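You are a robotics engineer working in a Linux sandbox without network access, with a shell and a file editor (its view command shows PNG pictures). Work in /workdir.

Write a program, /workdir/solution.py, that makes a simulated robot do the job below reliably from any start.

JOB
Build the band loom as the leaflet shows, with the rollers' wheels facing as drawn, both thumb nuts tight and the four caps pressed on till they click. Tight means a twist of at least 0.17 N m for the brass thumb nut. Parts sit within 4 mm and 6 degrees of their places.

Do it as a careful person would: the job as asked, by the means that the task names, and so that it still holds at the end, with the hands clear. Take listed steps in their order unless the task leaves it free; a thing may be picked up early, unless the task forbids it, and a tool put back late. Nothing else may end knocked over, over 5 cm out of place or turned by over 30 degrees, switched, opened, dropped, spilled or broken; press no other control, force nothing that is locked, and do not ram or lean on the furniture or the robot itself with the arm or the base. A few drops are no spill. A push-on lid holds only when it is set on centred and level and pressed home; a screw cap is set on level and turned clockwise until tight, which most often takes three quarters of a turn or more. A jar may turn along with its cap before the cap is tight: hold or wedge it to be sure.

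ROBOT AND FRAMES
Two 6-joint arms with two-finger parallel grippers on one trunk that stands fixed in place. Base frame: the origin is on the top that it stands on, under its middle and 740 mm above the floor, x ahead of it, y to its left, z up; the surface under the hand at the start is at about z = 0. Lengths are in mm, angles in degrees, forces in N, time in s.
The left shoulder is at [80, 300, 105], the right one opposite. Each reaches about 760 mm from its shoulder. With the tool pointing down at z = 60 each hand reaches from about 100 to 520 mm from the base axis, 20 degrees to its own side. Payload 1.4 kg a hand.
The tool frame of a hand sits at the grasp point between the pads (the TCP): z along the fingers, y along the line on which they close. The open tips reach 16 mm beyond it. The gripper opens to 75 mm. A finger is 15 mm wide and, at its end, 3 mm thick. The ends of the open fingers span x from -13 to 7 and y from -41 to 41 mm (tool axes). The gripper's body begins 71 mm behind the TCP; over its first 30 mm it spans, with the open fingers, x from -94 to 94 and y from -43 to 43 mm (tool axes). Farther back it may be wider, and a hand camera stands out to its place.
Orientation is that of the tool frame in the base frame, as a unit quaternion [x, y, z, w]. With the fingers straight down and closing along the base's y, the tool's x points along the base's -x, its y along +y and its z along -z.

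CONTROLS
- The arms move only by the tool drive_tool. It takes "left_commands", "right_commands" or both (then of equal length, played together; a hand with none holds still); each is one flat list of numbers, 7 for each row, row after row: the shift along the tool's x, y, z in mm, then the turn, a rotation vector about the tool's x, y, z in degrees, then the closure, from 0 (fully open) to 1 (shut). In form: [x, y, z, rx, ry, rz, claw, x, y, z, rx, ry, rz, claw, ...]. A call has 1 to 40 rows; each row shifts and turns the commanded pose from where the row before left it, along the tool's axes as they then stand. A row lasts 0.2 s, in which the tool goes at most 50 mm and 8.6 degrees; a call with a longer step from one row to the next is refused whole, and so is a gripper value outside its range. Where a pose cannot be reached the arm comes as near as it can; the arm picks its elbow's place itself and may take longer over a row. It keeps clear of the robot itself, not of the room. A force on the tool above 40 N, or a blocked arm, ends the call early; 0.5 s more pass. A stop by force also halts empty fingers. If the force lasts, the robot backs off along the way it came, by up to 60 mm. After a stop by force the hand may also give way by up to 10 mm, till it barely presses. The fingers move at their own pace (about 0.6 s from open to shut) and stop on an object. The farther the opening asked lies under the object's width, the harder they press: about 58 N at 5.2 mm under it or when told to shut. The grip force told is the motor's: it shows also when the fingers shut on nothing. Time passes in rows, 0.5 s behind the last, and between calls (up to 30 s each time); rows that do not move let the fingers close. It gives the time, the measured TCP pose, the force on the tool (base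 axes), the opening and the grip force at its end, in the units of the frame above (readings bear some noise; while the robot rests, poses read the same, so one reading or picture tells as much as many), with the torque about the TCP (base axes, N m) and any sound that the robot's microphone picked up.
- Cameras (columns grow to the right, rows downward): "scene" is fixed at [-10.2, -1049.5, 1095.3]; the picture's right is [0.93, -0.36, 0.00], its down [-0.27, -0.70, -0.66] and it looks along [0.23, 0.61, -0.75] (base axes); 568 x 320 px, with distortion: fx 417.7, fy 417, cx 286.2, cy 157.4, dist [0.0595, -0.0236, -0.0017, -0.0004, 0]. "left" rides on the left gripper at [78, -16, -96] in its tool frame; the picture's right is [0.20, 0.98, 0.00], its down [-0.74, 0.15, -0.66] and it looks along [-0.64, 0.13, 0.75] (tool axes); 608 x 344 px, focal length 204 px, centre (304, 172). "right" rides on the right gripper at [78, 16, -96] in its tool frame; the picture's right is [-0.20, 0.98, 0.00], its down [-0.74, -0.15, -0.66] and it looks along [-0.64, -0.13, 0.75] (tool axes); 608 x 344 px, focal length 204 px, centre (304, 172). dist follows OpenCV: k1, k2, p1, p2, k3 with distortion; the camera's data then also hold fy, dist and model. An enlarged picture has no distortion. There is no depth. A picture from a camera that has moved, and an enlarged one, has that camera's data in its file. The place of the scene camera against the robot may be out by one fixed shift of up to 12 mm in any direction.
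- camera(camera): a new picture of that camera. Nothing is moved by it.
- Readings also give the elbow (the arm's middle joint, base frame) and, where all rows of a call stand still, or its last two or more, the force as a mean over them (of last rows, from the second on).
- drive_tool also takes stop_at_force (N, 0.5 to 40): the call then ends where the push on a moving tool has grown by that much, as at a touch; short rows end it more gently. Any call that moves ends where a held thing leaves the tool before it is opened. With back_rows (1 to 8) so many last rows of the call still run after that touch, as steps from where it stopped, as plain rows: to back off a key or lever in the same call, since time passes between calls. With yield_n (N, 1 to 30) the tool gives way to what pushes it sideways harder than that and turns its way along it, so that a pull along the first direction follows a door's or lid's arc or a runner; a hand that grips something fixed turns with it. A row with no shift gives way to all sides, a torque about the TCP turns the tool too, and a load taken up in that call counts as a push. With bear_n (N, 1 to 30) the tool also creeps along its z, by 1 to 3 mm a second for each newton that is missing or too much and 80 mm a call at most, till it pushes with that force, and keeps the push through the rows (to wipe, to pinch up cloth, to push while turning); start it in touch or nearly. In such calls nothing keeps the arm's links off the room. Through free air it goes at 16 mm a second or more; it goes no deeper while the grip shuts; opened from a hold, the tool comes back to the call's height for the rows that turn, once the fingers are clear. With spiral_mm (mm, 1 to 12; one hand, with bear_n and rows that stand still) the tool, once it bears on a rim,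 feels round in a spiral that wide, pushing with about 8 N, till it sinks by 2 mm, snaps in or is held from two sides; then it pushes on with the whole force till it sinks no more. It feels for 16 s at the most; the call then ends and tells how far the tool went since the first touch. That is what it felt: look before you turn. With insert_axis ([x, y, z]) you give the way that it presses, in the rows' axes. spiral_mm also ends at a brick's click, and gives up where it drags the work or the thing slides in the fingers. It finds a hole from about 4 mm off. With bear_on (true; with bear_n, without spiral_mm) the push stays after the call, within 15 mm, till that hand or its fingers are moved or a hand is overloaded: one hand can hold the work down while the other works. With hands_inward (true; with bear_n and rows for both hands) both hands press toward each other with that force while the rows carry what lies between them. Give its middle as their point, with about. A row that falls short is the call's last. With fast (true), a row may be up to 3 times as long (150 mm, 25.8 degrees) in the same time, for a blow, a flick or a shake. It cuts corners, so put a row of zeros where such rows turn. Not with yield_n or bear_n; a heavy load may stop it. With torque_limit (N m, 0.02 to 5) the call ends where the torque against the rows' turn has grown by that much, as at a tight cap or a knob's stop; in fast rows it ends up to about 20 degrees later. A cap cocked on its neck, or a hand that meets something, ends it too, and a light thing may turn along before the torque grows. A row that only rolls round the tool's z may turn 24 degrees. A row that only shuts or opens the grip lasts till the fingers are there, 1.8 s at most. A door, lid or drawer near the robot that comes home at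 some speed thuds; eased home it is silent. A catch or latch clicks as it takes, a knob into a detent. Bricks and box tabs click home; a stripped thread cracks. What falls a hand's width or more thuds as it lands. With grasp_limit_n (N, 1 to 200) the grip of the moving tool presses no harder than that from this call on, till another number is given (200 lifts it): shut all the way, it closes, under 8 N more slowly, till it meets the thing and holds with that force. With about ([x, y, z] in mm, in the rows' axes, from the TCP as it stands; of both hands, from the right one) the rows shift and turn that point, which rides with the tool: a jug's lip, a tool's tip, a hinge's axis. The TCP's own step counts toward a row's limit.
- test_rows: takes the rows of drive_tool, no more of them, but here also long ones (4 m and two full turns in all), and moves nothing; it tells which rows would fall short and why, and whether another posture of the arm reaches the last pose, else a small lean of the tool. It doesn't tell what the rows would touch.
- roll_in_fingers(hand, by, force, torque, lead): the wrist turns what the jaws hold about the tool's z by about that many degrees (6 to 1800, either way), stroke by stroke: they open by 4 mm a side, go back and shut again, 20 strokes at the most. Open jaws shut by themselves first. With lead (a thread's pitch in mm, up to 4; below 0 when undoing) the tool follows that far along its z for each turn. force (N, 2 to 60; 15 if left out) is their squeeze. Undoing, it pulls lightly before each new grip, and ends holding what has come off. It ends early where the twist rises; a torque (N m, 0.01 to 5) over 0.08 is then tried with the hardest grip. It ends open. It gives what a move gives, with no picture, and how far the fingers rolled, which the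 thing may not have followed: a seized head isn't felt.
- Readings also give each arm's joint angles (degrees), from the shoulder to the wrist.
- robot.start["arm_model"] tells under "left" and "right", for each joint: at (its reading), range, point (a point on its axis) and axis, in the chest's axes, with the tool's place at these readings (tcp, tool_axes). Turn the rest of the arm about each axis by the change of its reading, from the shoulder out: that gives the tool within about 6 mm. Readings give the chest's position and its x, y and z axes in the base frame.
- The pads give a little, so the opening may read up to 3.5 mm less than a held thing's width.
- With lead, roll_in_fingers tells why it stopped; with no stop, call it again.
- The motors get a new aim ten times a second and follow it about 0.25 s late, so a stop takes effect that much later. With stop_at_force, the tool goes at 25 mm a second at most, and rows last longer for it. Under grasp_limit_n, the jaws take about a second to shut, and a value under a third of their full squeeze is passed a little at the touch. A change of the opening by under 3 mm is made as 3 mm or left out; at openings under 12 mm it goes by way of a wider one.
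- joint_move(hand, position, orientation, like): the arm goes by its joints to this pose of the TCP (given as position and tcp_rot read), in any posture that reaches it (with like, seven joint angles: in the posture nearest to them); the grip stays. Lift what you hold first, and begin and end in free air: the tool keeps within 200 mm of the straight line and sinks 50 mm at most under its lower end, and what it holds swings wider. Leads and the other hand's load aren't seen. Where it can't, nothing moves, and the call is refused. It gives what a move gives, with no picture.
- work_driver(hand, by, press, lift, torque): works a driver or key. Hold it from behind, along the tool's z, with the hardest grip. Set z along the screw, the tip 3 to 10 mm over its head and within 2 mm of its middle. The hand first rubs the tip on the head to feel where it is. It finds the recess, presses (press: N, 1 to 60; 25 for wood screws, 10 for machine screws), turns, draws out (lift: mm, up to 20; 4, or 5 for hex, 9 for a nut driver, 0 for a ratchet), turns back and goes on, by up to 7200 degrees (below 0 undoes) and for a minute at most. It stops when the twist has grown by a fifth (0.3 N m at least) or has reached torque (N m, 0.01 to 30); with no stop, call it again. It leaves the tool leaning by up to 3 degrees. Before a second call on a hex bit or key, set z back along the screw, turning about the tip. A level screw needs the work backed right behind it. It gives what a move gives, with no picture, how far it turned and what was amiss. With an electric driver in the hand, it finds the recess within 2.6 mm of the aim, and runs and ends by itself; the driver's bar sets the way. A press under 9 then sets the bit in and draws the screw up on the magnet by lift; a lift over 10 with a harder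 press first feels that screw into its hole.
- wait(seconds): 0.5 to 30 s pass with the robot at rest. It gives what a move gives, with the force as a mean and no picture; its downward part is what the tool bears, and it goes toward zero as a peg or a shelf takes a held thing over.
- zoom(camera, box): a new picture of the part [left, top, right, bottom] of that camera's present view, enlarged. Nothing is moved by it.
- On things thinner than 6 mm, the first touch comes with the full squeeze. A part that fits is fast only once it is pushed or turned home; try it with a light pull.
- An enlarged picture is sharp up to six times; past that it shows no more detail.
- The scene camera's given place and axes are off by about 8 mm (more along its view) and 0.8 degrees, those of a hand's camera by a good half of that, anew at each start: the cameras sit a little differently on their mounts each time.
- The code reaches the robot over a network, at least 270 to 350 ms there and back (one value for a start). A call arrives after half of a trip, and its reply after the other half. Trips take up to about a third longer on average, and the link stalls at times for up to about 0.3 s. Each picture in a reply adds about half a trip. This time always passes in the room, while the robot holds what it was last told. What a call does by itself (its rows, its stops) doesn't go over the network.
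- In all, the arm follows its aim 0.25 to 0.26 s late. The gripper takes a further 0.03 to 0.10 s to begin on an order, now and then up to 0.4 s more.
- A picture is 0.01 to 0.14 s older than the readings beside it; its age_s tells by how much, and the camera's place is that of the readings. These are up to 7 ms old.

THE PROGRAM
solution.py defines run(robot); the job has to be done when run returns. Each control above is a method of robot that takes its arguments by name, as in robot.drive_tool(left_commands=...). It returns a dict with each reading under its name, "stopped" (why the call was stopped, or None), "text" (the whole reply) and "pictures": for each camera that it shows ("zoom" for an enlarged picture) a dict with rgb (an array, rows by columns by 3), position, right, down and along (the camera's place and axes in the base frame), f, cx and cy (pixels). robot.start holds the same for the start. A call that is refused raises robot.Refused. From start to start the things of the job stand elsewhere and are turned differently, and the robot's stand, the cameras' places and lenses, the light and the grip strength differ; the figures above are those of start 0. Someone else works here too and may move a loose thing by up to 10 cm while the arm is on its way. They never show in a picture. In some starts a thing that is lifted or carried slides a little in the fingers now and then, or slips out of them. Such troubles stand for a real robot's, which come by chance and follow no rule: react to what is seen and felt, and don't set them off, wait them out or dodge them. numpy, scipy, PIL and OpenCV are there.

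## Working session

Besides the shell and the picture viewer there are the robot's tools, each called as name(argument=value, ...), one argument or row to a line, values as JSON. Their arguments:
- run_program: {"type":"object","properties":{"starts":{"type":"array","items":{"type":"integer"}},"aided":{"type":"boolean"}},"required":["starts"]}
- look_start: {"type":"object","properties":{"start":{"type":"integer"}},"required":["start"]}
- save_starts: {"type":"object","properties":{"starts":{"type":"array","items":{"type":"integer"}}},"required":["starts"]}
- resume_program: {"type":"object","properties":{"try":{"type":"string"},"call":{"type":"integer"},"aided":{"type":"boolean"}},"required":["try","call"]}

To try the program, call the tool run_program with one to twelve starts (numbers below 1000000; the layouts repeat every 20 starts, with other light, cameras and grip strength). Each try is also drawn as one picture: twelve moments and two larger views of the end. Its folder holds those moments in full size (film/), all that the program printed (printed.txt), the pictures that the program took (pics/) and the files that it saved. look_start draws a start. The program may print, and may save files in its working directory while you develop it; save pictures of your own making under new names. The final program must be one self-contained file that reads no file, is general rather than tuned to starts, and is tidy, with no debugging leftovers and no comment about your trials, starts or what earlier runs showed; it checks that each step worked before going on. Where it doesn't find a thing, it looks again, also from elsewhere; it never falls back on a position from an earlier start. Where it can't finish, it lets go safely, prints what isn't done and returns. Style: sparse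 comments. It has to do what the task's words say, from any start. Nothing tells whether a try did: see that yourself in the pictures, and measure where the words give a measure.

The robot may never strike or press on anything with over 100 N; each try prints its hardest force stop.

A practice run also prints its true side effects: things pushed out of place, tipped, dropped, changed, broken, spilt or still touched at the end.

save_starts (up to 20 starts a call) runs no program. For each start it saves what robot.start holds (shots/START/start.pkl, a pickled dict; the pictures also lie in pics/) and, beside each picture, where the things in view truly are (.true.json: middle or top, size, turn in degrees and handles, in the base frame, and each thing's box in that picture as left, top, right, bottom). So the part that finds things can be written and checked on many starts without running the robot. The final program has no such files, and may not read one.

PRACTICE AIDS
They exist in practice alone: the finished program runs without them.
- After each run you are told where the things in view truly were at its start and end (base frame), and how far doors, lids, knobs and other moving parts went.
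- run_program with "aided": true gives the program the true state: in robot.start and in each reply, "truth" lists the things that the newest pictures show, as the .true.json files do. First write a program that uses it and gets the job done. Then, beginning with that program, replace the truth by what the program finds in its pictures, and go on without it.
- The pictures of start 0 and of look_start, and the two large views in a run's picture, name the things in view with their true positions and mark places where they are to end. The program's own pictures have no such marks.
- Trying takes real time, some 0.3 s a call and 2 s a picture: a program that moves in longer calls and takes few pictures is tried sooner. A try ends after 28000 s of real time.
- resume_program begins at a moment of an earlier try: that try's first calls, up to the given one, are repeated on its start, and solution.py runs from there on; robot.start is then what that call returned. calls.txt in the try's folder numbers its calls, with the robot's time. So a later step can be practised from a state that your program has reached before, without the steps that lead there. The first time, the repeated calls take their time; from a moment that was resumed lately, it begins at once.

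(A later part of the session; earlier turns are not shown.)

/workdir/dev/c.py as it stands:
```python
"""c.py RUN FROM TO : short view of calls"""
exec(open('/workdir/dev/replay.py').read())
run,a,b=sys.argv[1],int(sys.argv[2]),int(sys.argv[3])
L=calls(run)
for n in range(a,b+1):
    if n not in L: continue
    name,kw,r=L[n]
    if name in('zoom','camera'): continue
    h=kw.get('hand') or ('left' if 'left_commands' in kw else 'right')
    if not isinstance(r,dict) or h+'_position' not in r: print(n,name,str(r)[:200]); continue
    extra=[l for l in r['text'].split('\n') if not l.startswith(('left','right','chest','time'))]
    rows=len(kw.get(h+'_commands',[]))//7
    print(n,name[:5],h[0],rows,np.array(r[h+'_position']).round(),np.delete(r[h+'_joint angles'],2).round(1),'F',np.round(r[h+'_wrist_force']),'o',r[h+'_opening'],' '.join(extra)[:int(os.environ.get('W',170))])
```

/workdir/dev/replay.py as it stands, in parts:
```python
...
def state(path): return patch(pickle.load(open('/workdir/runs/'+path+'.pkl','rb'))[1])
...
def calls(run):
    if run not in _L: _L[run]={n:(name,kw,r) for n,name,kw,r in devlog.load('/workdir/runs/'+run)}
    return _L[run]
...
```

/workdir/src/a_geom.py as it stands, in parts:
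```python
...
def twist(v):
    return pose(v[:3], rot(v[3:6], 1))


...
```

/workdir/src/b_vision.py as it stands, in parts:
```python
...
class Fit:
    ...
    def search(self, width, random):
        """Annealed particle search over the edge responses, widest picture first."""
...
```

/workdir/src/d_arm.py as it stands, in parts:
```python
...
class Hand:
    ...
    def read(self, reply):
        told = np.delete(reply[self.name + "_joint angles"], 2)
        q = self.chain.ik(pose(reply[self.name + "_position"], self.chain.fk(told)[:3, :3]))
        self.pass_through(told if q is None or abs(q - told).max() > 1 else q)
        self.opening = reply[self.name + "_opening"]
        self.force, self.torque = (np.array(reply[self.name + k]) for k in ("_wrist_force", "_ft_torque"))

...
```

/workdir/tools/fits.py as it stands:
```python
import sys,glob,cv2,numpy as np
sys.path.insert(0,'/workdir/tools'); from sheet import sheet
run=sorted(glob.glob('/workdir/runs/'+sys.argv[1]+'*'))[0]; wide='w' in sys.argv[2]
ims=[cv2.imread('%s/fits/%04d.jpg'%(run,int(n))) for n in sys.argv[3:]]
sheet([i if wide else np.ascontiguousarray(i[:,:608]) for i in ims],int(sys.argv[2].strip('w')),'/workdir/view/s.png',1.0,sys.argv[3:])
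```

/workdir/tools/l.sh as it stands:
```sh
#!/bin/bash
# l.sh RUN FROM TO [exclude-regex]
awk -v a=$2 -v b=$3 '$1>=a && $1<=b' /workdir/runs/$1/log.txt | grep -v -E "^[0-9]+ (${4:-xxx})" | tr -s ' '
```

```bash
cd /workdir && W=260 python3 dev/c.py 033_start15 986 1002; W=200 python3 dev/c.py 033_start15 1050 1060;  tools/l.sh 033_start15 1272 1400 "sight|  sink|off|steer|load|  press|sunk|detect" | cut -c1-200 | head -20
```

```text
986 test_rows {'stopped': None, 'text': 'every row is in reach', 'every row is in reach': '', 'pictures': {}}
987 test_rows {'stopped': None, 'text': 'every row is in reach', 'every row is in reach': '', 'pictures': {}}
988 test_rows {'stopped': None, 'text': 'every row is in reach', 'every row is in reach': '', 'pictures': {}}
989 test_rows {'stopped': None, 'text': 'every row is in reach', 'every row is in reach': '', 'pictures': {}}
990 test_rows {'stopped': None, 'text': 'every row is in reach', 'every row is in reach': '', 'pictures': {}}
991 joint r 0 [ 281. -281.  152.] [-10.3 -11.1 109.4  81.8  85.   82.4] F [-2.  0. -1.] o 37.6 
992 test_rows {'stopped': None, 'text': 'every row is in reach', 'every row is in reach': '', 'pictures': {}}
993 test_rows {'stopped': None, 'text': 'every row is in reach', 'every row is in reach': '', 'pictures': {}}
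994 test_rows {'stopped': None, 'text': 'every row is in reach', 'every row is in reach': '', 'pictures': {}}
995 test_rows {'stopped': None, 'text': 'every row is in reach', 'every row is in reach': '', 'pictures': {}}
996 drive r 18 [ 126. -179.   89.] [ 63.2 -47.3 141.4  67.9 105.6  72.7] F [-1.  2. -2.] o 74.6 stops so far: 1 stopped in row 17 (right hand): the arm was blocked (arm near the robot's body); the commanded pose is now the measured one
997 drive l 2 [230. 471. 224.] [-45.  -18.8  98.7  71.7  90.4   0.3] F [0. 1. 1.] o 28.1 stops so far: 1
998 drive r 2 [ 126. -179.   89.] [ 63.2 -47.4 141.4  67.9 105.6  72.7] F [-1.  1. -0.] o 74.6 stops so far: 1
999 drive r 1 [ 126. -179.   89.] [ 63.2 -47.4 141.4  67.9 105.6  72.7] F [-0.  2. -0.] o 74.6 stops so far: 1
1000 drive r 3 [ 115. -180.  117.] [ 68.5 -47.2 134.8  75.3 107.1  78.2] F [ 2. -2. -5.] o 74.6 stops so far: 1
1001 test_rows {'stopped': None, 'text': "right hand would fall short: row 5, 6, 7, 8, 9, 10, 11, 12, 13, 14, 15, 16, 17, 18, 19, 20, 21, 22, 23, 24, 25, 26, 27, 28 (row 5: the arm would meet the robot's body; short
1002 test_rows {'stopped': None, 'text': "right hand would fall short: row 6, 7, 8, 9, 10, 11, 12, 13, 14, 15, 16, 17, 18, 19, 20, 21, 22, 23, 24, 25, 26, 27, 28 (row 6: the arm would meet the robot's body; short by
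1050 test_rows {'stopped': None, 'text': "right hand would fall short: row 4, 5, 6, 7, 8, 9, 10, 11, 12, 13, 14, 15, 16, 17, 18, 19, 20, 21, 22, 23, 24, 25, 26, 27, 28 (row 4: the arm would meet the robot's body; sh
1051 test_rows {'stopped': None, 'text': "right hand would fall short: row 4, 5, 6, 7, 8, 9, 10, 11, 12, 13, 14, 15, 16, 17, 18, 19, 20, 21, 22, 23, 24, 25, 26, 27, 28 (row 4: the arm would meet the robot's body; sh
1052 test_rows {'stopped': None, 'text': "right hand would fall short: row 4, 5, 6, 7, 8, 9, 10, 11, 12, 13, 14, 15, 16, 17, 18, 19, 20, 21, 22, 23, 24, 25, 26, 27, 28 (row 4: the arm would meet the robot's body; sh
1053 test_rows {'stopped': None, 'text': "right hand would fall short: row 4, 5, 6, 7, 8, 9, 10, 11, 12, 13, 14, 15, 16, 17, 18, 19, 20, 21, 22, 23, 24, 25, 26, 27, 28 (row 4: the arm would meet the robot's body; sh
1054 test_rows {'stopped': None, 'text': "right hand would fall short: row 4, 5, 6, 7, 8, 9, 10, 11, 12, 13, 14, 15, 16, 17, 18, 19, 20, 21, 22, 23, 24, 25, 26, 27, 28 (row 4: the arm would meet the robot's body; sh
1055 drive l 2 [230. 471. 224.] [-44.9 -18.8  98.8  71.7  90.4   0.3] F [0. 1. 1.] o 28.1 stops so far: 1
1056 drive r 2 [ 116. -178.  118.] [ 68.7 -47.  134.5  75.3 107.1  78.8] F [-1.  0. -0.] o 74.6 stops so far: 1
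1057 drive r 1 [ 116. -178.  118.] [ 68.7 -47.  134.5  75.3 107.1  78.8] F [0. 0. 0.] o 74.6 stops so far: 1
1058 drive r 3 [ 104. -181.  146.] [ 74.8 -45.9 127.7  82.7 108.7  85.3] F [-1. -0. -4.] o 74.6 stops so far: 1
1059 test_rows {'stopped': None, 'text': "right hand would fall short: row 6, 7, 8, 9, 10, 11, 12, 13, 14, 15, 16, 17, 18, 19, 20, 21, 22, 23, 24, 25, 26, 27, 28 (row 6: the arm would meet the robot's body; short by
1060 test_rows {'stopped': None, 'text': "right hand would fall short: row 6, 7, 8, 9, 10, 11, 12, 13, 14, 15, 16, 17, 18, 19, 20, 21, 22, 23, 24, 25, 26, 27, 28 (row 6: the arm would meet the robot's body; short by
1272 plan cap [ 129. -189. 9.] ('right', array([ 350., -120.]), -11.9, 8, 32)
1305 part cap 1.0 115 0.47 [ 0.22 1.4 -0.83 0.7 -0.23 -0.05]
1309 part cap 1.0 110 0.36 [ 0.11 0.25 -0.56 0.64 0.09 -0.12]
1314 shut 31.4 [-0.88 0.76 -0.7 -0.09 -0.11 -0.03]
1326 down -0.9
1331 part cap 1.0 110 0.85 [ 0.07 0.04 -0.76 0.76 0.16 0.01]
1336 plan cap [ 350. -120. 9.] ('right', 'final', -1.7, 0, 22)
1340 part cap 0.93 108 0.95 [-1.93 0.14 1.26 -0.6 0.7 -0.21]
1344 part cap 1.0 76 0.75 [ 2.06 -0.51 -2.21 -0.15 0.84 0.09]
1351 shut 21.8 [-0.65 -0.75 -0.86 0.29 -0.15 -0.01]
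1375 fitted cap 0.92 75 [ 134.42 -45.47 99.44 2.67 0.97 -179.65]
1375 DONE cap
1376 plan comb [339. 115. 47.] ('right', 'final', 5.4, 8, 8)
1380 part comb 1.0 64 0.93 [-1.62 0.88 -0.43 0.02 -0.22 0.01]
1384 part comb 1.0 60 0.94 [ 0.74 1.72 -0.04 -0.33 -0.02 -0.14]
1391 shut 7.3 [ 1.11 -0.63 -3.75 0.25 0.07 0.14]
```

```bash
cd /workdir && cat > dev/t52.py <<'EOF'
exec(open('/workdir/dev/replay.py').read())
L=calls('033_start15'); w=state('033_start15/c996'); h=w.right
print('cmd',h.cmd)
q0=np.delete(L[991][2]['right_joint angles'],2); T=h.chain.fk(q0)
for n in (990,992,993,994,995,996):
    rows=np.array(L[n][1].get('right_commands',[])).reshape(-1,7); T=h.chain.fk(q0); Q=[]
    for r in rows: T=T@twist(r[:6]); Q.append(h.chain.ik(T))
    print(n,len(rows)); 
    for q in Q[-7:]: print('   ',q)
print(L[996][2]['text'][:900])
print(L[1001][2]['text'])
EOF
python3 dev/t52.py
```

```text
cmd [ 63.27 -47.22 141.32  67.92 105.62  72.76]
990 28
    [ 30.71 -30.84 127.23  81.7   90.71 -56.41]
    [ 30.86 -31.08 126.37  82.39  90.85 -56.27]
    [ 31.01 -31.31 125.5   83.07  90.99 -56.12]
    [ 31.17 -31.55 124.63  83.75  91.13 -55.97]
    [ 31.32 -31.79 123.77  84.44  91.27 -55.82]
    [ 31.47 -32.02 122.9   85.12  91.41 -55.67]
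    [ 31.62 -32.26 122.04  85.81  91.55 -55.52]
992 23
    [ 34.85 -26.04 130.18  72.75  97.54  77.13]
    [ 39.82 -27.62 132.31  71.78  98.95  76.48]
    [ 44.79 -29.21 134.44  70.8  100.37  75.83]
    [ 49.75 -30.79 136.58  69.82 101.78  75.16]
    [ 54.7  -32.37 138.72  68.83 103.2   74.49]
    [ 59.64 -33.95 140.86  67.84 104.61  73.81]
    [ 64.57 -35.52 143.    66.84 106.02  73.12]
993 28
    [ 64.64 -39.14 143.03  66.85 106.07  73.16]
    [ 64.62 -38.54 143.03  66.85 106.06  73.16]
    [ 64.61 -37.94 143.02  66.85 106.05  73.15]
    [ 64.6  -37.33 143.02  66.85 106.04  73.14]
    [ 64.59 -36.73 143.01  66.85 106.03  73.13]
    [ 64.58 -36.12 143.01  66.85 106.03  73.12]
    [ 64.57 -35.52 143.    66.84 106.02  73.12]
994 29
    [ 64.67 -40.7  143.05  66.85 106.1   73.19]
    [ 64.65 -39.83 143.04  66.85 106.09  73.17]
    [ 64.63 -38.97 143.03  66.85 106.07  73.16]
    [ 64.62 -38.11 143.02  66.85 106.06  73.15]
    [ 64.6  -37.25 143.02  66.85 106.04  73.14]
    [ 64.58 -36.38 143.01  66.85 106.03  73.13]
    [ 64.57 -35.52 143.    66.84 106.02  73.12]
995 28
    [ 64.73 -43.37 143.07  66.86 106.15  73.23]
    [ 64.7  -42.06 143.06  66.86 106.13  73.21]
    [ 64.67 -40.76 143.05  66.85 106.1   73.19]
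    [ 64.64 -39.45 143.04  66.85 106.08  73.17]
    [ 64.62 -38.14 143.02  66.85 106.06  73.15]
    [ 64.59 -36.83 143.01  66.85 106.04  73.13]
    [ 64.57 -35.52 143.    66.84 106.02  73.12]
996 18
    [ 50.2  -41.82 136.01  69.58 102.45  74.96]
    [ 55.18 -44.27 138.16  68.59 103.89  74.31]
    [ 60.15 -46.72 140.31  67.61 105.32  73.64]
    [ 65.11 -49.17 142.47  66.62 106.75  72.96]
    [ 64.95 -43.7  142.42  66.59 106.61  72.85]
    [ 64.85 -39.34 142.39  66.58 106.53  72.79]
    [ 64.77 -34.97 142.35  66.57 106.46  72.73]
time: 1431.2
left_position: [229.8, 471.5, 224.2]
left_tcp_rot: [-0.375, 0.894, 0.096, 0.225]
left_wrist_force: [0.5, -0.1, 0.3]
left_ft_torque: [0.0, 0.01, -0.01]
left_opening: 28.1
left_grip_force: 0.0
left_joint angles: [-45.1, -18.7, 0.0, 98.7, 71.7, 90.4, 0.3]
left_elbow: [14.2, 254.1, 355.0]
right_position: [126.0, -178.6, 89.1]
right_tcp_rot: [0.102, 0.973, 0.094, 0.183]
right_wrist_force: [-0.6, 2.1, -1.8]
right_ft_torque: [-0.04, -0.03, 0.04]
right_opening: 74.6
right_grip_force: 0.1
right_joint angles: [63.2, -47.3, 0.0, 141.4, 67.9, 105.6, 72.7]
right_elbow: [-18.0, -455.1, 284.1]
right joints allow a turn about the tool's z of: [0.0, -60.0]
chest position: [-0.1, -0.1, 104.9]
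chest axes: [[1.0, 0.0, 0.0], [0.0, 1.0, 0.0], [0.0, 0.0, 1.0]]
stops so far: 1
stopped in row 17 (right hand): the arm was blocked (arm near the robot's body); the commanded pose is now the measured one
right hand would fall short: row 5, 6, 7, 8, 9, 10, 11, 12, 13, 14, 15, 16, 17, 18, 19, 20, 21, 22, 23, 24, 25, 26, 27, 28 (row 5: the arm would meet the robot's body; short by 2.0 mm and 3.0 degrees; no clear posture reaches the last pose from here; it does with the tool turned by [-30.0, 5.0, 1.0] degrees about the base axes)
```

```bash
cd /workdir && tools/l.sh 033_start4 165 290 "sight|  sink|steer" | cut -c1-170 | head -60; W=200 python3 dev/c.py 033_start4 214 226
```

```text
170 plan nut [ 229. -369. 5.] ('right', 'final', -9.8, 0, 25)
176 part nut 1.0 40 0.94 [ -0.74 -0.63 0.11 -20.43 10.44 -0.01]
176 TROUBLE the nut lies otherwise than planned
206 plan nut [ 229. -370. 6.] ('right', 'final', -12.0, 4, 25)
211 part nut 1.0 64 0.95 [ 0.49 -0.84 1.21 -6.87 -7.18 -2.08]
215 part nut 0.95 64 0.97 [-0.24 0.41 0.99 -0.36 -0.18 0.17]
222 TROUBLE stopped in row 1 (right hand): the force on the tool passed its limit at 40 N (the readings are from after the stop); the commanded pose is now the measured o
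256 plan nut [ 229. -370. 8.] None
256 plan nut [ 361. -543. 5.] ('right', 'final', 5.0, 0, 25)
262 part nut 1.0 70 0.99 [ 1.89 -0.54 2.21 -0.35 0.1 0. ]
266 part nut 1.0 69 0.95 [-0.11 -0.17 0.62 -0.14 0.07 -0. ]
271 shut 23.7 [ 0.35 -0.37 0.11 0.19 0.1 -0.23]
274 load 0.88 49 [-0.35 0.18 -0.23 -0.02 -0.27 -0. ]
279 load 0.88 49 [ 0.1 0.01 -0.17 -0.02 -0.17 -0. ]
279 off [-0.18 -5.06 28.26 -1.01 -0.44 0.1 ]
282 load 0.98 49 [ 0.13 0.03 -0.14 -0.03 0.25 -0. ]
282 off [ 0.37 -2.86 11.28 -0.42 -0.72 0.49]
285 load 0.92 49 [ 0.07 0.01 -0.09 -0.02 0.18 -0. ]
285 off [ 0.53 1.58 14.32 0.1 -0.53 -0. ]
288 load 0.92 49 [ 0.01 -0.01 0. -0.01 0.12 0. ]
288 off [ 0.49 1.3 14.93 0.22 -0.13 -0.06]
216 drive r 1 [ 218. -369.   37.] [-47.4 -29.8 149.5  43.2  69.1  14.4] F [ 1. -1.  2.] o 40.9 
217 drive r 2 [ 221. -368.   28.] [-46.2 -28.3 150.9  40.1  69.8  15.8] F [-7. -1. 11.] o 40.9 
218 drive r 2 [ 220. -367.   26.] [-45.8 -27.8 150.8  40.1  70.2  16.2] F [-9. -1. 16.] o 40.9 
219 drive r 2 [ 220. -367.   27.] [-45.8 -27.8 150.8  40.2  70.2  16.2] F [-8. -2. 16.] o 40.9 
220 drive r 2 [ 220. -367.   27.] [-45.8 -27.8 150.8  40.2  70.2  16.2] F [-6. -2. 16.] o 40.9 
221 drive r 2 [ 220. -367.   27.] [-45.8 -27.8 150.8  40.2  70.2  16.2] F [-8. -2. 16.] o 40.9 
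222 drive r 1 [ 223. -368.   25.] [-45.7 -27.7 151.3  39.   69.8  16.3] F [-2.  1.  1.] o 23.5 stops so far: 1, the hardest at 40 N stopped in row 1 (right hand): the force on the tool passed its limit at 40 N (the readings are from after the stop); the commanded pose is now the measured one
223 drive l 2 [231. 472. 226.] [-45.5 -18.   97.7  72.2  89.4  -0.1] F [-1. -1. -0.] o 75.0 stops so far: 1, the hardest at 40 N
224 drive r 2 [ 223. -368.   25.] [-45.7 -27.7 151.2  39.   69.8  16.3] F [-2.  1.  1.] o 23.5 stops so far: 1, the hardest at 40 N
225 drive r 1 [ 226. -366.   28.] [-45.7 -27.7 151.   38.9  68.5  16.6] F [-1.  1.  2.] o 39.3 stops so far: 1, the hardest at 40 N
226 drive r 3 [ 214. -367.   54.] [-49.1 -32.  146.7  48.4  67.5  13.2] F [ 2.  2. -3.] o 39.6 stops so far: 1, the hardest at 40 N
```

```bash
cd /workdir && python3 tools/fits.py 033_start4 1w 176 215; tools/l.sh 033_start4 440 640 "sight|  sink|steer|off|load|fitted|  twist" | cut -c1-170 | head -20
```

```text
441 part nut 0.92 48 0.94 [ 0.18 0.95 -0.7 0.03 -0.26 0.36]
445 part nut 0.93 46 0.95 [-0.46 -0.98 -2. -4.33 -0.29 -0.33]
452 shut 23.7 [ 1.79 -5.16 -4.5 1.58 0.69 -0.32]
464 down -1.91
469 part nut 0.96 46 0.93 [ 0.05 1.49 1.47 -0.08 0.08 0. ]
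469 plan nut [148. -0. 8.] ('right', 'final', 5.0, 0, 25)
473 part nut 0.99 68 0.99 [ 0.4 -1.48 -0.71 0.23 -0.01 -0. ]
477 part nut 1.0 69 0.99 [-0.38 -1.39 -0.97 0.23 -0.04 -0. ]
481 shut 23.7 [ 0.01 0.26 0.45 -0.13 0. 0.05]
502 sunk 6.67 [-0.51 0.41 0. ]
506 turning right 0.0 200 -200
603 stop stopped in row 29 (right hand): the torque grew by the amount asked; the commanded pose is now the measured one
617 DONE nut
```

View /workdir/view/s.png

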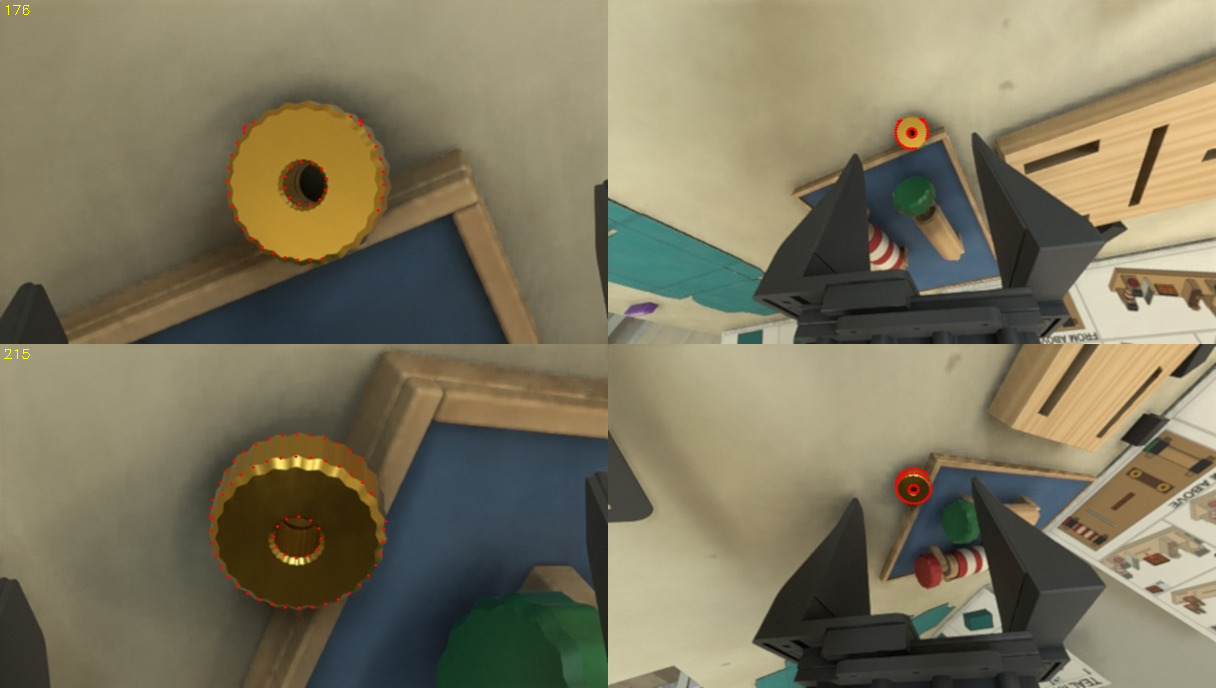

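```bash
cd /workdir && tools/l.sh 033_start2 78 330 "sight|  sink|steer|load|off" | cut -c1-150 | head -48; tools/l.sh 033_start2 110 150 "sight" | cut -c1-150
```

```text
78 trays [(1.01, array([364., 120.]), 86), (1.0, array([ 376., -476.]), 92), (0.43, array([624., 120.]), 2)]
78 racks [np.float64(0.6), np.float64(1.07), np.float64(0.38), np.float64(0.48)]
78 detect bar [(0.7, array([ 593., -570., 6.])), (0.3, array([ 326., -105., 30.]))]
78 detect nut [(0.9, array([ 237., -609., 6.])), (0.82, array([ 192., -522., 6.]))]
78 detect green roller [(0.65, array([ 324., -439., 28.]))]
78 detect red roller [(0.74, array([ 327., -509., 28.])), (0.46, array([ 290., -511., 28.])), (0.35, array([ 241., -511., 28.]))]
78 detect cap [(0.92, array([ 444., -159., 10.])), (0.88, array([ 485., -339., 10.])), (0.87, array([ 460., -250., 10.])), (0.85, array([489., -79., 1
78 plan bar [ 593. -570. 6.] ('right', 'final', -1.2, 48, 22)
84 part bar 1.0 99 0.68 [ 1.03 -0.93 -0.88 -0.41 0. 0.31]
88 part bar 1.0 121 0.57 [-0.01 0.6 -0.43 0.02 -0.14 0.04]
95 shut 20.7 [ 0.32 0.43 0.04 -0.09 0.11 0.16]
114 sunk 9.14 [0.21 0.02 0. ]
121 sunk 9.03 [ 0.35 -0.16 0. ]
128 sunk 8.76 [ 0.39 -0.01 0. ]
134 sunk 8.82 [0.51 0.22 0. ]
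141 sunk 8.76 [0.53 0.21 0. ]
148 sunk 8.85 [ 0.55 -0.05 0. ]
155 sunk 8.82 [ 0.54 -0.12 0. ]
162 sunk 9.0 [ 0.54 -0.12 0. ]
169 sunk 9.08 [ 0.56 -0.33 0. ]
176 sunk 8.96 [ 0.55 -0.53 0. ]
182 sunk 8.85 [ 0.53 -0.38 0. ]
189 sunk 8.93 [ 0.49 -0.63 0. ]
196 sunk 8.89 [ 0.44 -0.71 0. ]
203 sunk 8.95 [ 0.4 -0.85 0. ]
210 sunk 9.04 [ 0.36 -0.93 0. ]
217 sunk 9.05 [ 0.35 -0.71 0. ]
224 sunk 8.92 [ 0.33 -0.59 0. ]
231 sunk 8.9 [ 0.31 -0.36 0. ]
238 sunk 8.91 [ 0.3 -0.21 0. ]
245 sunk 8.96 [ 0.31 -0.34 0. ]
252 sunk 8.99 [ 0.32 -0.45 0. ]
259 sunk 9.03 [ 0.31 -0.75 0. ]
265 sunk 8.99 [ 0.29 -0.47 0. ]
265 TROUBLE the bar does not go in
291 detect bar [(0.75, array([154., -65., 5.])), (0.31, array([ 309., -263., 35.])), (0.31, array([ 333., -142., 35.]))]
291 plan bar [154. -65. 5.] ('right', 'final', 5.0, 0, 22)
295 part bar 1.0 91 0.95 [ 1.48 -0.49 -0.38 0.55 0.03 0.22]
299 part bar 1.0 91 0.95 [ 0.17 0.06 -0.18 0.2 0.03 -0.1 ]
304 shut 20.7 [-0.55 0.87 0.2 -0.11 -0.11 -0.39]
325 sunk 5.27 [0.01 0.07 0. ]
110 sink 24.86 13.94 1.77 [0.3 0.1 2.5]
111 sink 13.94 8.6 1.52 [-1. 1. 9.2]
112 sink 8.6 8.45 1.57 [-3.3 0.2 10.5]
114 load 1.0 40 [-0.02 0.02 -0.04 -0.03 0.24 -0.03]
114 off [-0.03 0.44 9.15 -0.53 0.58 0.24]
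114 sunk 9.14 [0.21 0.02 0. ]
117 load 1.0 41 [-0.01 -0.01 0.07 -0.06 0.06 -0.03]
117 off [-0.3 1.15 11.38 -0.11 0.85 0.4 ]
117 steer 11.37 miss 1.7
118 sink 11.37 8.55 1.12 [-5.7 1.5 8.5]
119 sink 8.55 8.54 0.97 [-4.4 -0.7 11.5]
121 load 1.0 37 [-0.03 0. -0.03 -0.04 0.22 -0.05]
121 off [ 0.46 0.39 9.03 -0.41 0.09 0.46]
121 sunk 9.03 [ 0.35 -0.16 0. ]
124 load 1.0 37 [-0.06 0.02 0.05 -0.01 0.06 -0.01]
124 off [-0.59 0.94 10.9 0.21 0.09 0.18]
124 steer 10.89 miss 1.57
125 sink 10.89 8.2 1.44 [-5.6 2.5 9.8]
126 sink 8.2 7.99 1.39 [-4.4 1.4 10.6]
128 load 1.0 36 [-0.02 -0. 0.03 -0. 0.04 -0.03]
128 off [-0.27 0.22 8.76 0.02 -0.25 0.18]
128 sunk 8.76 [ 0.39 -0.01 0. ]
131 load 1.0 37 [ 0.04 0.02 -0.04 0.03 0.03 0.03]
131 off [-0.7 0.34 10.84 0.28 -0.1 0.1 ]
131 steer 10.83 miss 1.24
132 sink 10.83 8.47 2.36 [-4.4 -1. 9.3]
134 load 1.0 35 [ 0.03 -0. -0.1 -0. -0. 0. ]
134 off [-0.56 0.4 8.82 0.02 -0.18 -0.29]
134 sunk 8.82 [0.51 0.22 0. ]
137 load 1.0 37 [ 0.05 0. -0.01 0.02 0.06 0. ]
137 off [-0.35 0.47 11.36 0.2 -0.13 -0.4 ]
137 steer 11.36 miss 1.43
138 sink 11.36 8.34 1.5 [-3.8 0.3 7.7]
139 sink 8.34 8.26 1.39 [-4.6 0.4 10.7]
141 load 1.0 35 [-0.11 -0.02 0.12 -0.03 -0.03 -0.07]
141 off [-0.08 0.24 8.76 0.02 0.07 0.15]
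141 sunk 8.76 [0.53 0.21 0. ]
144 load 1.0 37 [-0.05 -0.01 0.08 -0.03 0.03 -0.03]
144 off [-0.23 0.49 11.43 0.3 0.34 0.28]
144 steer 11.42 miss 0.85
145 sink 11.42 8.46 0.85 [-3.6 1.1 8.5]
146 sink 8.46 8.46 0.82 [-4.1 0.8 9.7]
148 load 1.0 34 [ 0.03 0.02 -0.07 -0.01 0.01 -0.02]
148 off [ 0.56 0.24 8.86 -0.16 -0.2 0.43]
148 sunk 8.85 [ 0.55 -0.05 0. ]
```

```bash
cd /workdir && python3 tools/fits.py 033_start2 1w 134 325; tools/l.sh 033_start2 265 345 "sight|steer|load" | cut -c1-150
```

```text
265 off [-0.3 0.04 8.99 -0.22 -0.36 0.38]
265 sunk 8.99 [ 0.29 -0.47 0. ]
265 TROUBLE the bar does not go in
291 detect bar [(0.75, array([154., -65., 5.])), (0.31, array([ 309., -263., 35.])), (0.31, array([ 333., -142., 35.]))]
291 plan bar [154. -65. 5.] ('right', 'final', 5.0, 0, 22)
295 part bar 1.0 91 0.95 [ 1.48 -0.49 -0.38 0.55 0.03 0.22]
299 part bar 1.0 91 0.95 [ 0.17 0.06 -0.18 0.2 0.03 -0.1 ]
304 shut 20.7 [-0.55 0.87 0.2 -0.11 -0.11 -0.39]
312 off [-1.09 -1.61 45.86 -0.12 0.1 -0. ]
315 off [-2.8 0.26 23.42 -0.18 0.93 0.27]
318 off [-0.49 0.53 28.31 0.52 0.21 -0.11]
319 sink 28.31 15.76 0.78 [3.5 2.2 1.1]
320 sink 15.76 8.94 0.69 [4.6 2.7 4.2]
321 sink 8.94 8.7 0.36 [4.2 2.3 8.5]
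325 off [-0.2 0.02 5.27 -0.03 -0.4 0.13]
325 sunk 5.27 [0.01 0.07 0. ]
328 off [-0.38 -0.01 9.15 0. -0.24 0.18]
329 sink 9.15 0.64 0.35 [-3.3 -3. 2. ]
330 sink 0.64 -0.14 0.78 [4.5 1.3 7.1]
332 off [ 0.09 -0.18 0.89 -0.37 -0.22 0.46]
332 sunk 0.89 [-0.06 0.02 0. ]
337 fitted bar 1.0 94 [ -65.78 0.15 70.56 0.48 -0.54 -179.68]
337 DONE bar
340 plan nut [ 192. -522. 6.] ('right', 'final', 5.0, 0, 25)
344 part nut 1.0 68 0.96 [ 0.27 -0.85 0.98 -0.15 0.09 -0.01]
```

View /workdir/view/s.png

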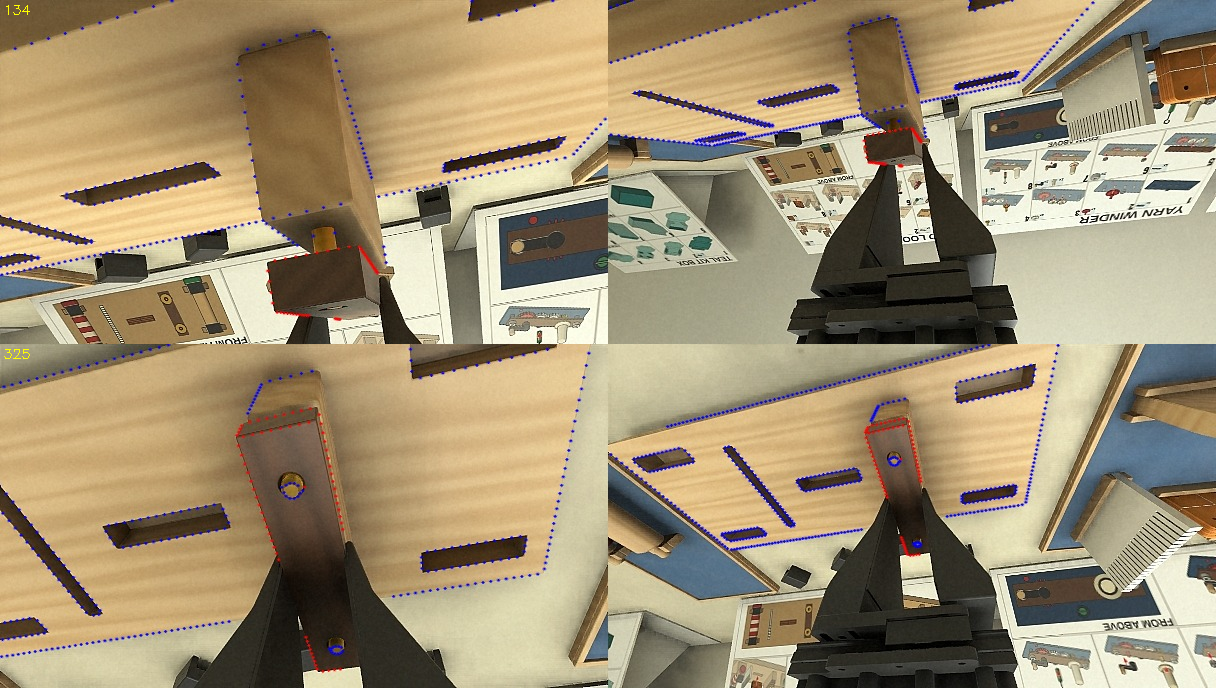

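```bash
cd /workdir && cat > tools/sunk.py <<'EOF'
import sys,glob,re
kind=sys.argv[1]
for f in sorted(sum([glob.glob('/workdir/runs/%s*/log.txt'%r) for r in sys.argv[2:]],[])):
    cur=None;out=[]
    for l in open(f):
        w=l.split()
        if len(w)<2: continue
        if w[1]=='plan':
            cur=w[2]
            if cur.startswith(kind):
                m=re.search(r"\('(\w)\w+', 'final', [-\d.]+, (\d+), (\d+)",l)
                if m: out.append('|%s%s/%s'%m.groups())
        if w[1]=='sunk' and cur.startswith(kind): out.append('%.0f'%float(w[2]))
    print(f.split('/')[-2],' '.join(out))
EOF
python3 tools/sunk.py bar 029 033; python3 tools/sunk.py nut 033;  python3 tools/sunk.py post 033
```

```text
029_start0 |r8/22 9 9 9 9 9 2
029_start1 |r8/22 -1
029_start12 
029_start18 |r16/22 -0
029_start2 
029_start3 |r7/22
029_start5 |r16/22 9 -0
029_start6 |r8/22 -0
029_start7 |r0/22 1
029_start9 |r8/22 -0
033_start0 |r8/22 9 9 8 -0
033_start1 |r8/22 -0
033_start12 |r40/22 -0
033_start15 |r8/22 -0
033_start17 |r0/22 1
033_start18 |r16/22 9 9 9 -0
033_start19 |r8/22 -0
033_start2 |r48/22 9 9 9 9 9 9 9 9 9 9 9 9 9 9 9 9 9 9 9 9 9 9 9 |r0/22 5 1
033_start3 |r8/22 -0
033_start4 |r8/22 9 9 -0
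033_start6 |r8/22 0
033_start7 |r0/22 1
033_start0 |r16/25 9 9 9 9 9 9 9 9 9 9 9 9 9 9 9 9 9 9 9 9 9 |r16/25 9 9 9 9 9 9 9 9 9 9 9 9 9 9 9 9 9 9 |r8/25 9 9 7 |r32/25 5
033_start1 |r8/25 9 9 9 7 |r0/25 6
033_start12 |r8/25 9 7 |r0/25 6
033_start15 |r0/25 6 |r0/25 6
033_start17 |r0/25 6 |r0/25 7
033_start18 |r16/25 9 9 9 9 9 9 9 9 9 9 9 7 |r16/25 9 9 9 7
033_start19 |r8/25 9 7 |r0/25 7
033_start2 |r0/25 6 |r0/25 6
033_start3 |r16/25 9 9 9 9 9 9 9 9 9 9 9 9 9 9 9 9 9 9 9 9 9 9 7 |r0/25 7
033_start4 |r0/25 |r4/25 |r0/25 7 |r0/25 7
033_start6 |r8/25 7 |r0/25 6
033_start7 |r8/25 7 |r0/25 6
033_start0 |l16/12 0 |l8/12 0 |r16/12 3 5 4 4 3 6 4 5 6 7 9 4 5 6 7 8 7 10 11 8 8 7 8 |r8/12 0 |r16/12 0
033_start1 |l8/12 -0 |l0/12 1 |r16/12 -0 |r16/12 0
033_start12 |l8/12 -0 |l0/12 1 |r0/12 0 |r24/12 -0
033_start15 |l0/12 -0 |l0/12 1 |r8/12 -0 |r8/12 -1
033_start17 |l16/12 -0 |l8/12 0 |r8/12 -0 |r16/12 -0
033_start18 |l16/12 -0 |l0/12 1 |r0/12 -1 |l32/12 17 -0
033_start19 |l24/12 -0 |l8/12 0 |r8/12 -0 |r16/12 -1
033_start2 |l16/12 -0 |l8/12 0 |r8/12 -0 |r16/12 0
033_start3 |l16/12 -0 |l8/12 0 |r8/12 -1 |r16/12 -0
033_start4 |l16/12 -0 |l8/12 1 |r16/12 -0 |r24/12 0
033_start6 |l8/12 -0 |l0/12 1 |r24/12 0 |l40/12 -1
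033_start7 |l8/12 -0 |r24/12 -0 |r8/12 -1 |r8/12 17 -1
```

```bash
cd /workdir && cat > tools/lands.py <<'EOF'
import sys,glob,re,numpy as np
kind=sys.argv[1]
for f in sorted(sum([glob.glob('/workdir/runs/%s/log.txt'%r) for r in sys.argv[2:]],[])):
    cur=None;out=[]
    for l in open(f):
        w=l.replace('[',' ').replace(']',' ').split()
        if len(w)<2: continue
        if w[1]=='plan':
            cur=w[2]
            if cur.startswith(kind):
                m=re.search(r"\('(\w)\w+', 'final', [-\d.]+, (\d+), (\d+)",l)
                if m: out.append('\n   @%s %s%s/%s'%(w[0],*m.groups()))
        if w[1]=='off': off=np.array(w[2:8],float)
        if w[1]=='sunk' and cur.startswith(kind): out.append('(%.1f,%.1f;%.1f)'%tuple(off[:3]))
    print(f.split('/')[-2],' '.join(out))
EOF
python3 tools/lands.py nut 033_start0 033_start3 033_start18 033_start1; python3 tools/lands.py post 033_start0;  python3 tools/lands.py bar 033_start2 033_start0 033_start18
```

```text
033_start0 
   @139 r16/25 (0.8,0.1;9.9) (0.5,-0.5;10.1) (0.4,1.4;10.1) (0.0,-0.3;10.1) (0.8,-1.2;10.1) (0.4,0.6;10.1) (-0.0,0.6;10.2) (1.1,0.5;10.1) (0.8,0.2;10.1) (-0.2,0.2;10.1) (-0.7,-0.1;10.1) (-0.1,-1.3;10.3) (0.4,0.4;10.1) (0.5,0.5;10.2) (1.1,-0.8;10.1) (1.4,0.3;10.2) (0.7,0.0;10.2) (0.3,1.0;10.3) (-0.4,0.4;10.3) (0.8,0.2;10.2) (1.0,-0.3;10.2) 
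   @335 r16/25 (-0.5,-0.3;9.9) (-0.4,0.9;10.0) (-0.4,0.7;10.3) (-0.6,0.5;10.3) (1.1,0.9;10.3) (-0.6,-0.1;10.4) (-0.5,2.1;10.3) (1.2,-0.4;10.2) (2.2,-0.5;10.3) (-1.1,1.3;10.2) (-0.5,1.2;10.2) (-1.5,0.8;10.2) (0.2,1.1;10.3) (-0.2,-0.8;10.2) (-0.8,2.4;10.1) (0.6,0.6;10.1) (0.3,0.1;10.1) (-2.2,1.3;10.1) 
   @517 r8/25 (1.6,1.0;9.9) (-0.4,-0.7;10.1) (-2.4,1.7;7.1) 
   @725 r32/25 (-0.4,0.8;5.0)
033_start1 
   @121 r8/25 (-0.7,0.1;9.4) (-1.0,-0.2;9.6) (0.5,-0.8;9.7) (0.4,2.5;6.7) 
   @317 r0/25 (0.5,-1.4;6.2)
033_start18 
   @154 r16/25 (0.1,-0.8;10.0) (1.0,-0.1;10.1) (0.2,0.1;10.1) (-0.7,0.5;10.1) (0.7,-1.4;10.2) (1.3,-0.3;10.2) (-0.9,0.3;10.2) (-1.5,-0.3;10.2) (1.7,-0.3;10.3) (0.2,-0.7;10.3) (-0.4,-0.2;10.2) (0.1,3.4;7.3) 
   @603 r16/25 (0.6,0.6;10.0) (0.2,0.1;10.0) (1.2,0.7;10.1) (-1.6,2.7;7.1)
033_start3 
   @192 r16/25 (0.2,-0.7;10.1) (-0.7,0.1;10.0) (-0.3,-0.7;10.1) (-0.5,-0.1;10.0) (0.4,-0.2;10.0) (0.9,0.7;10.0) (-0.3,-0.2;10.2) (-0.3,-1.5;10.1) (-0.5,-0.9;10.1) (-1.3,-1.0;10.1) (-1.0,0.3;10.0) (1.1,-0.4;9.9) (0.8,-0.2;9.9) (0.7,0.1;9.9) (-0.5,-0.7;10.0) (-0.3,-0.1;10.1) (0.4,-0.3;9.9) (0.9,0.8;10.0) (-0.3,0.3;10.0) (-0.5,0.1;10.0) (-0.7,1.3;9.9) (0.1,-0.9;9.9) (3.4,-0.4;6.9) 
   @503 r0/25 (0.3,-1.5;6.5)
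033_start0 
   @906 l16/12 (-0.6,-0.5;0.1) 
   @947 l8/12 (-0.7,-0.1;0.3) 
   @990 r16/12 (1.0,-0.2;2.9) (0.6,-0.1;4.9) (0.3,0.1;3.7) (0.4,0.3;3.8) (0.4,0.3;3.3) (0.0,0.0;5.5) (0.6,0.1;3.6) (0.0,0.1;5.5) (-0.4,0.0;6.2) (-0.5,0.0;7.4) (-0.5,0.2;8.8) (0.1,-0.0;4.4) (-0.5,-0.1;5.4) (-1.0,-0.1;6.1) (-1.0,-0.1;7.2) (-0.8,0.2;8.3) (-0.4,-0.1;6.8) (-0.9,0.2;9.5) (-1.4,0.2;10.7) (-0.9,0.1;8.3) (-0.8,0.2;8.0) (-0.8,-0.2;6.7) (-0.8,-0.1;7.7) 
   @1184 r8/12 (0.1,0.3;0.3) 
   @1225 r16/12 (0.8,-0.6;0.1)
033_start0 
   @78 r8/22 (-0.5,-0.2;8.7) (-0.1,-0.3;8.8) (0.7,0.7;8.2) (0.4,-0.3;-0.3)
033_start18 
   @90 r16/22 (-0.6,-0.5;8.8) (0.6,0.4;8.8) (0.7,0.4;8.8) (-0.5,-0.2;-0.3)
033_start2 
   @78 r48/22 (-0.0,0.4;9.2) (0.5,0.4;9.0) (-0.3,0.2;8.8) (-0.6,0.4;8.8) (-0.1,0.2;8.8) (0.6,0.2;8.9) (0.2,0.2;8.8) (0.1,0.2;9.0) (0.6,0.3;9.1) (0.7,0.2;9.0) (-0.1,0.1;8.8) (0.8,0.1;8.9) (0.5,0.1;8.9) (0.7,0.1;8.9) (0.6,0.1;9.0) (-0.1,0.1;9.1) (0.1,0.1;8.9) (-0.2,0.0;8.9) (-0.2,0.1;8.9) (0.5,0.1;9.0) (0.5,0.1;9.0) (1.0,0.1;9.0) (-0.3,0.0;9.0) 
   @291 r0/22 (-0.2,0.0;5.3) (0.1,-0.2;0.9)
```

```bash
cd /workdir && tools/l.sh 033_start18 154 262 "sight|  sink|steer" | cut -c1-110 | sed -n '1,14p;50,80p'
```

```text
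154 fitted bar 0.99 71 [-65.54 0. 70.35 0.14 -0.01 179.81]
154 DONE bar
154 plan nut [ 491. -194. 5.] ('right', 'final', 1.0, 16, 25)
158 part nut 1.0 70 0.94 [-0.16 0.58 0.39 -0.26 0.12 -0. ]
162 part nut 0.97 75 0.94 [ 0.37 0.43 -0.07 -0.08 0.11 -0. ]
169 shut 23.4 [-0.9 -0.47 -1.49 0.18 0.03 0.02]
172 load 0.96 50 [-1.67 0.28 -0.79 -0.07 -0.88 -0. ]
177 load 1.0 50 [ 0.22 0.05 -0.43 0.06 -0.24 -0.02]
177 off [ 0.39 1.94 34.16 -0.33 0.24 -0.05]
180 load 1.0 50 [ 0.03 0.03 0.01 -0. 0.13 -0. ]
180 off [ 0.47 -0.59 14.54 0.21 -0.18 -0. ]
184 load 0.98 50 [ 0.14 0.06 -0.19 -0. 0.12 -0.01]
184 off [ 0.08 -0.77 9.98 -0.75 0.81 0.01]
184 sunk 9.2 [ 0.02 -0.31 0. ]
236 off [-1.54 -0.33 10.15 -1.18 1.03 -0.3 ]
236 sunk 9.2 [-0.46 -0.38 0. ]
239 load 1.0 50 [-0.06 -0.01 0.05 0. 0.12 0. ]
239 off [ 1.51 -0.76 11.81 0.47 -0.34 -0.18]
242 load 0.98 50 [ 0.19 0.05 -0.25 0. -0.03 -0.01]
242 off [ 1.7 -0.29 10.26 -0.84 0.82 -0.05]
242 sunk 9.2 [ 0.3 -0.42 0. ]
245 load 1.0 50 [-0.08 -0.01 0.03 0. -0.08 0. ]
245 off [ 2.22 0.25 16.72 -0.3 0.38 0.2 ]
249 load 1.0 50 [ 0.05 0.01 -0. -0. 0. -0. ]
249 off [ 0.25 -0.67 10.26 -0.91 0.52 -0.25]
249 sunk 9.2 [ 0.33 -0.61 0. ]
252 load 1.0 50 [-0.03 -0.06 0.01 0.03 -0.1 -0. ]
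252 off [-0.96 -1.25 16.97 -0.24 -0.04 -0.35]
256 load 1.0 50 [ 0.03 0.06 -0.03 -0.02 0.23 -0. ]
256 off [-0.42 -0.23 10.25 -0.75 0.62 -0.67]
256 sunk 9.2 [ 0.09 -0.59 0. ]
259 load 1.0 50 [ 0.05 -0.02 -0.07 0. 0.08 0. ]
259 off [-0.37 1.06 13.37 0.15 -0.22 -0.65]
```

```bash
cd /workdir && tools/l.sh 033_start18 258 272 "xx" | cut -c1-110; python3 tools/fits.py 033_start18 2 184 256 263 259; python3 - <<'EOF'
import cv2,numpy as np
ims=[cv2.imread('/workdir/runs/033_start18/fits/%04d.jpg'%n)[:,:608] for n in (184,256,263,259)]
print(ims[0].shape)
EOF
```

```text
259 load 1.0 50 [ 0.05 -0.02 -0.07 0. 0.08 0. ]
259 sight right 0.97 145 [-0.66 -0.75 0.57 -0.11 -0.09 0.13]
259 off [-0.37 1.06 13.37 0.15 -0.22 -0.65]
259 steer 13.37 miss 2.3
260 sink 13.37 7.49 3.43 [3.7 2.9 5. ]
261 sink 7.49 7.16 3.53 [6. 4. 7.3]
263 load 1.0 50 [ 0.22 0.03 -0.12 0.02 -0.24 -0.01]
263 sight right 0.96 141 [-1.68 -0.63 0.19 -0.14 0.02 0.32]
263 off [ 0.12 3.43 7.31 -0.13 0.08 -0.49]
263 sunk 7.31 [0.11 0.9 0. ]
267 turning left 16.0 130 -330
(344, 608, 3)
```

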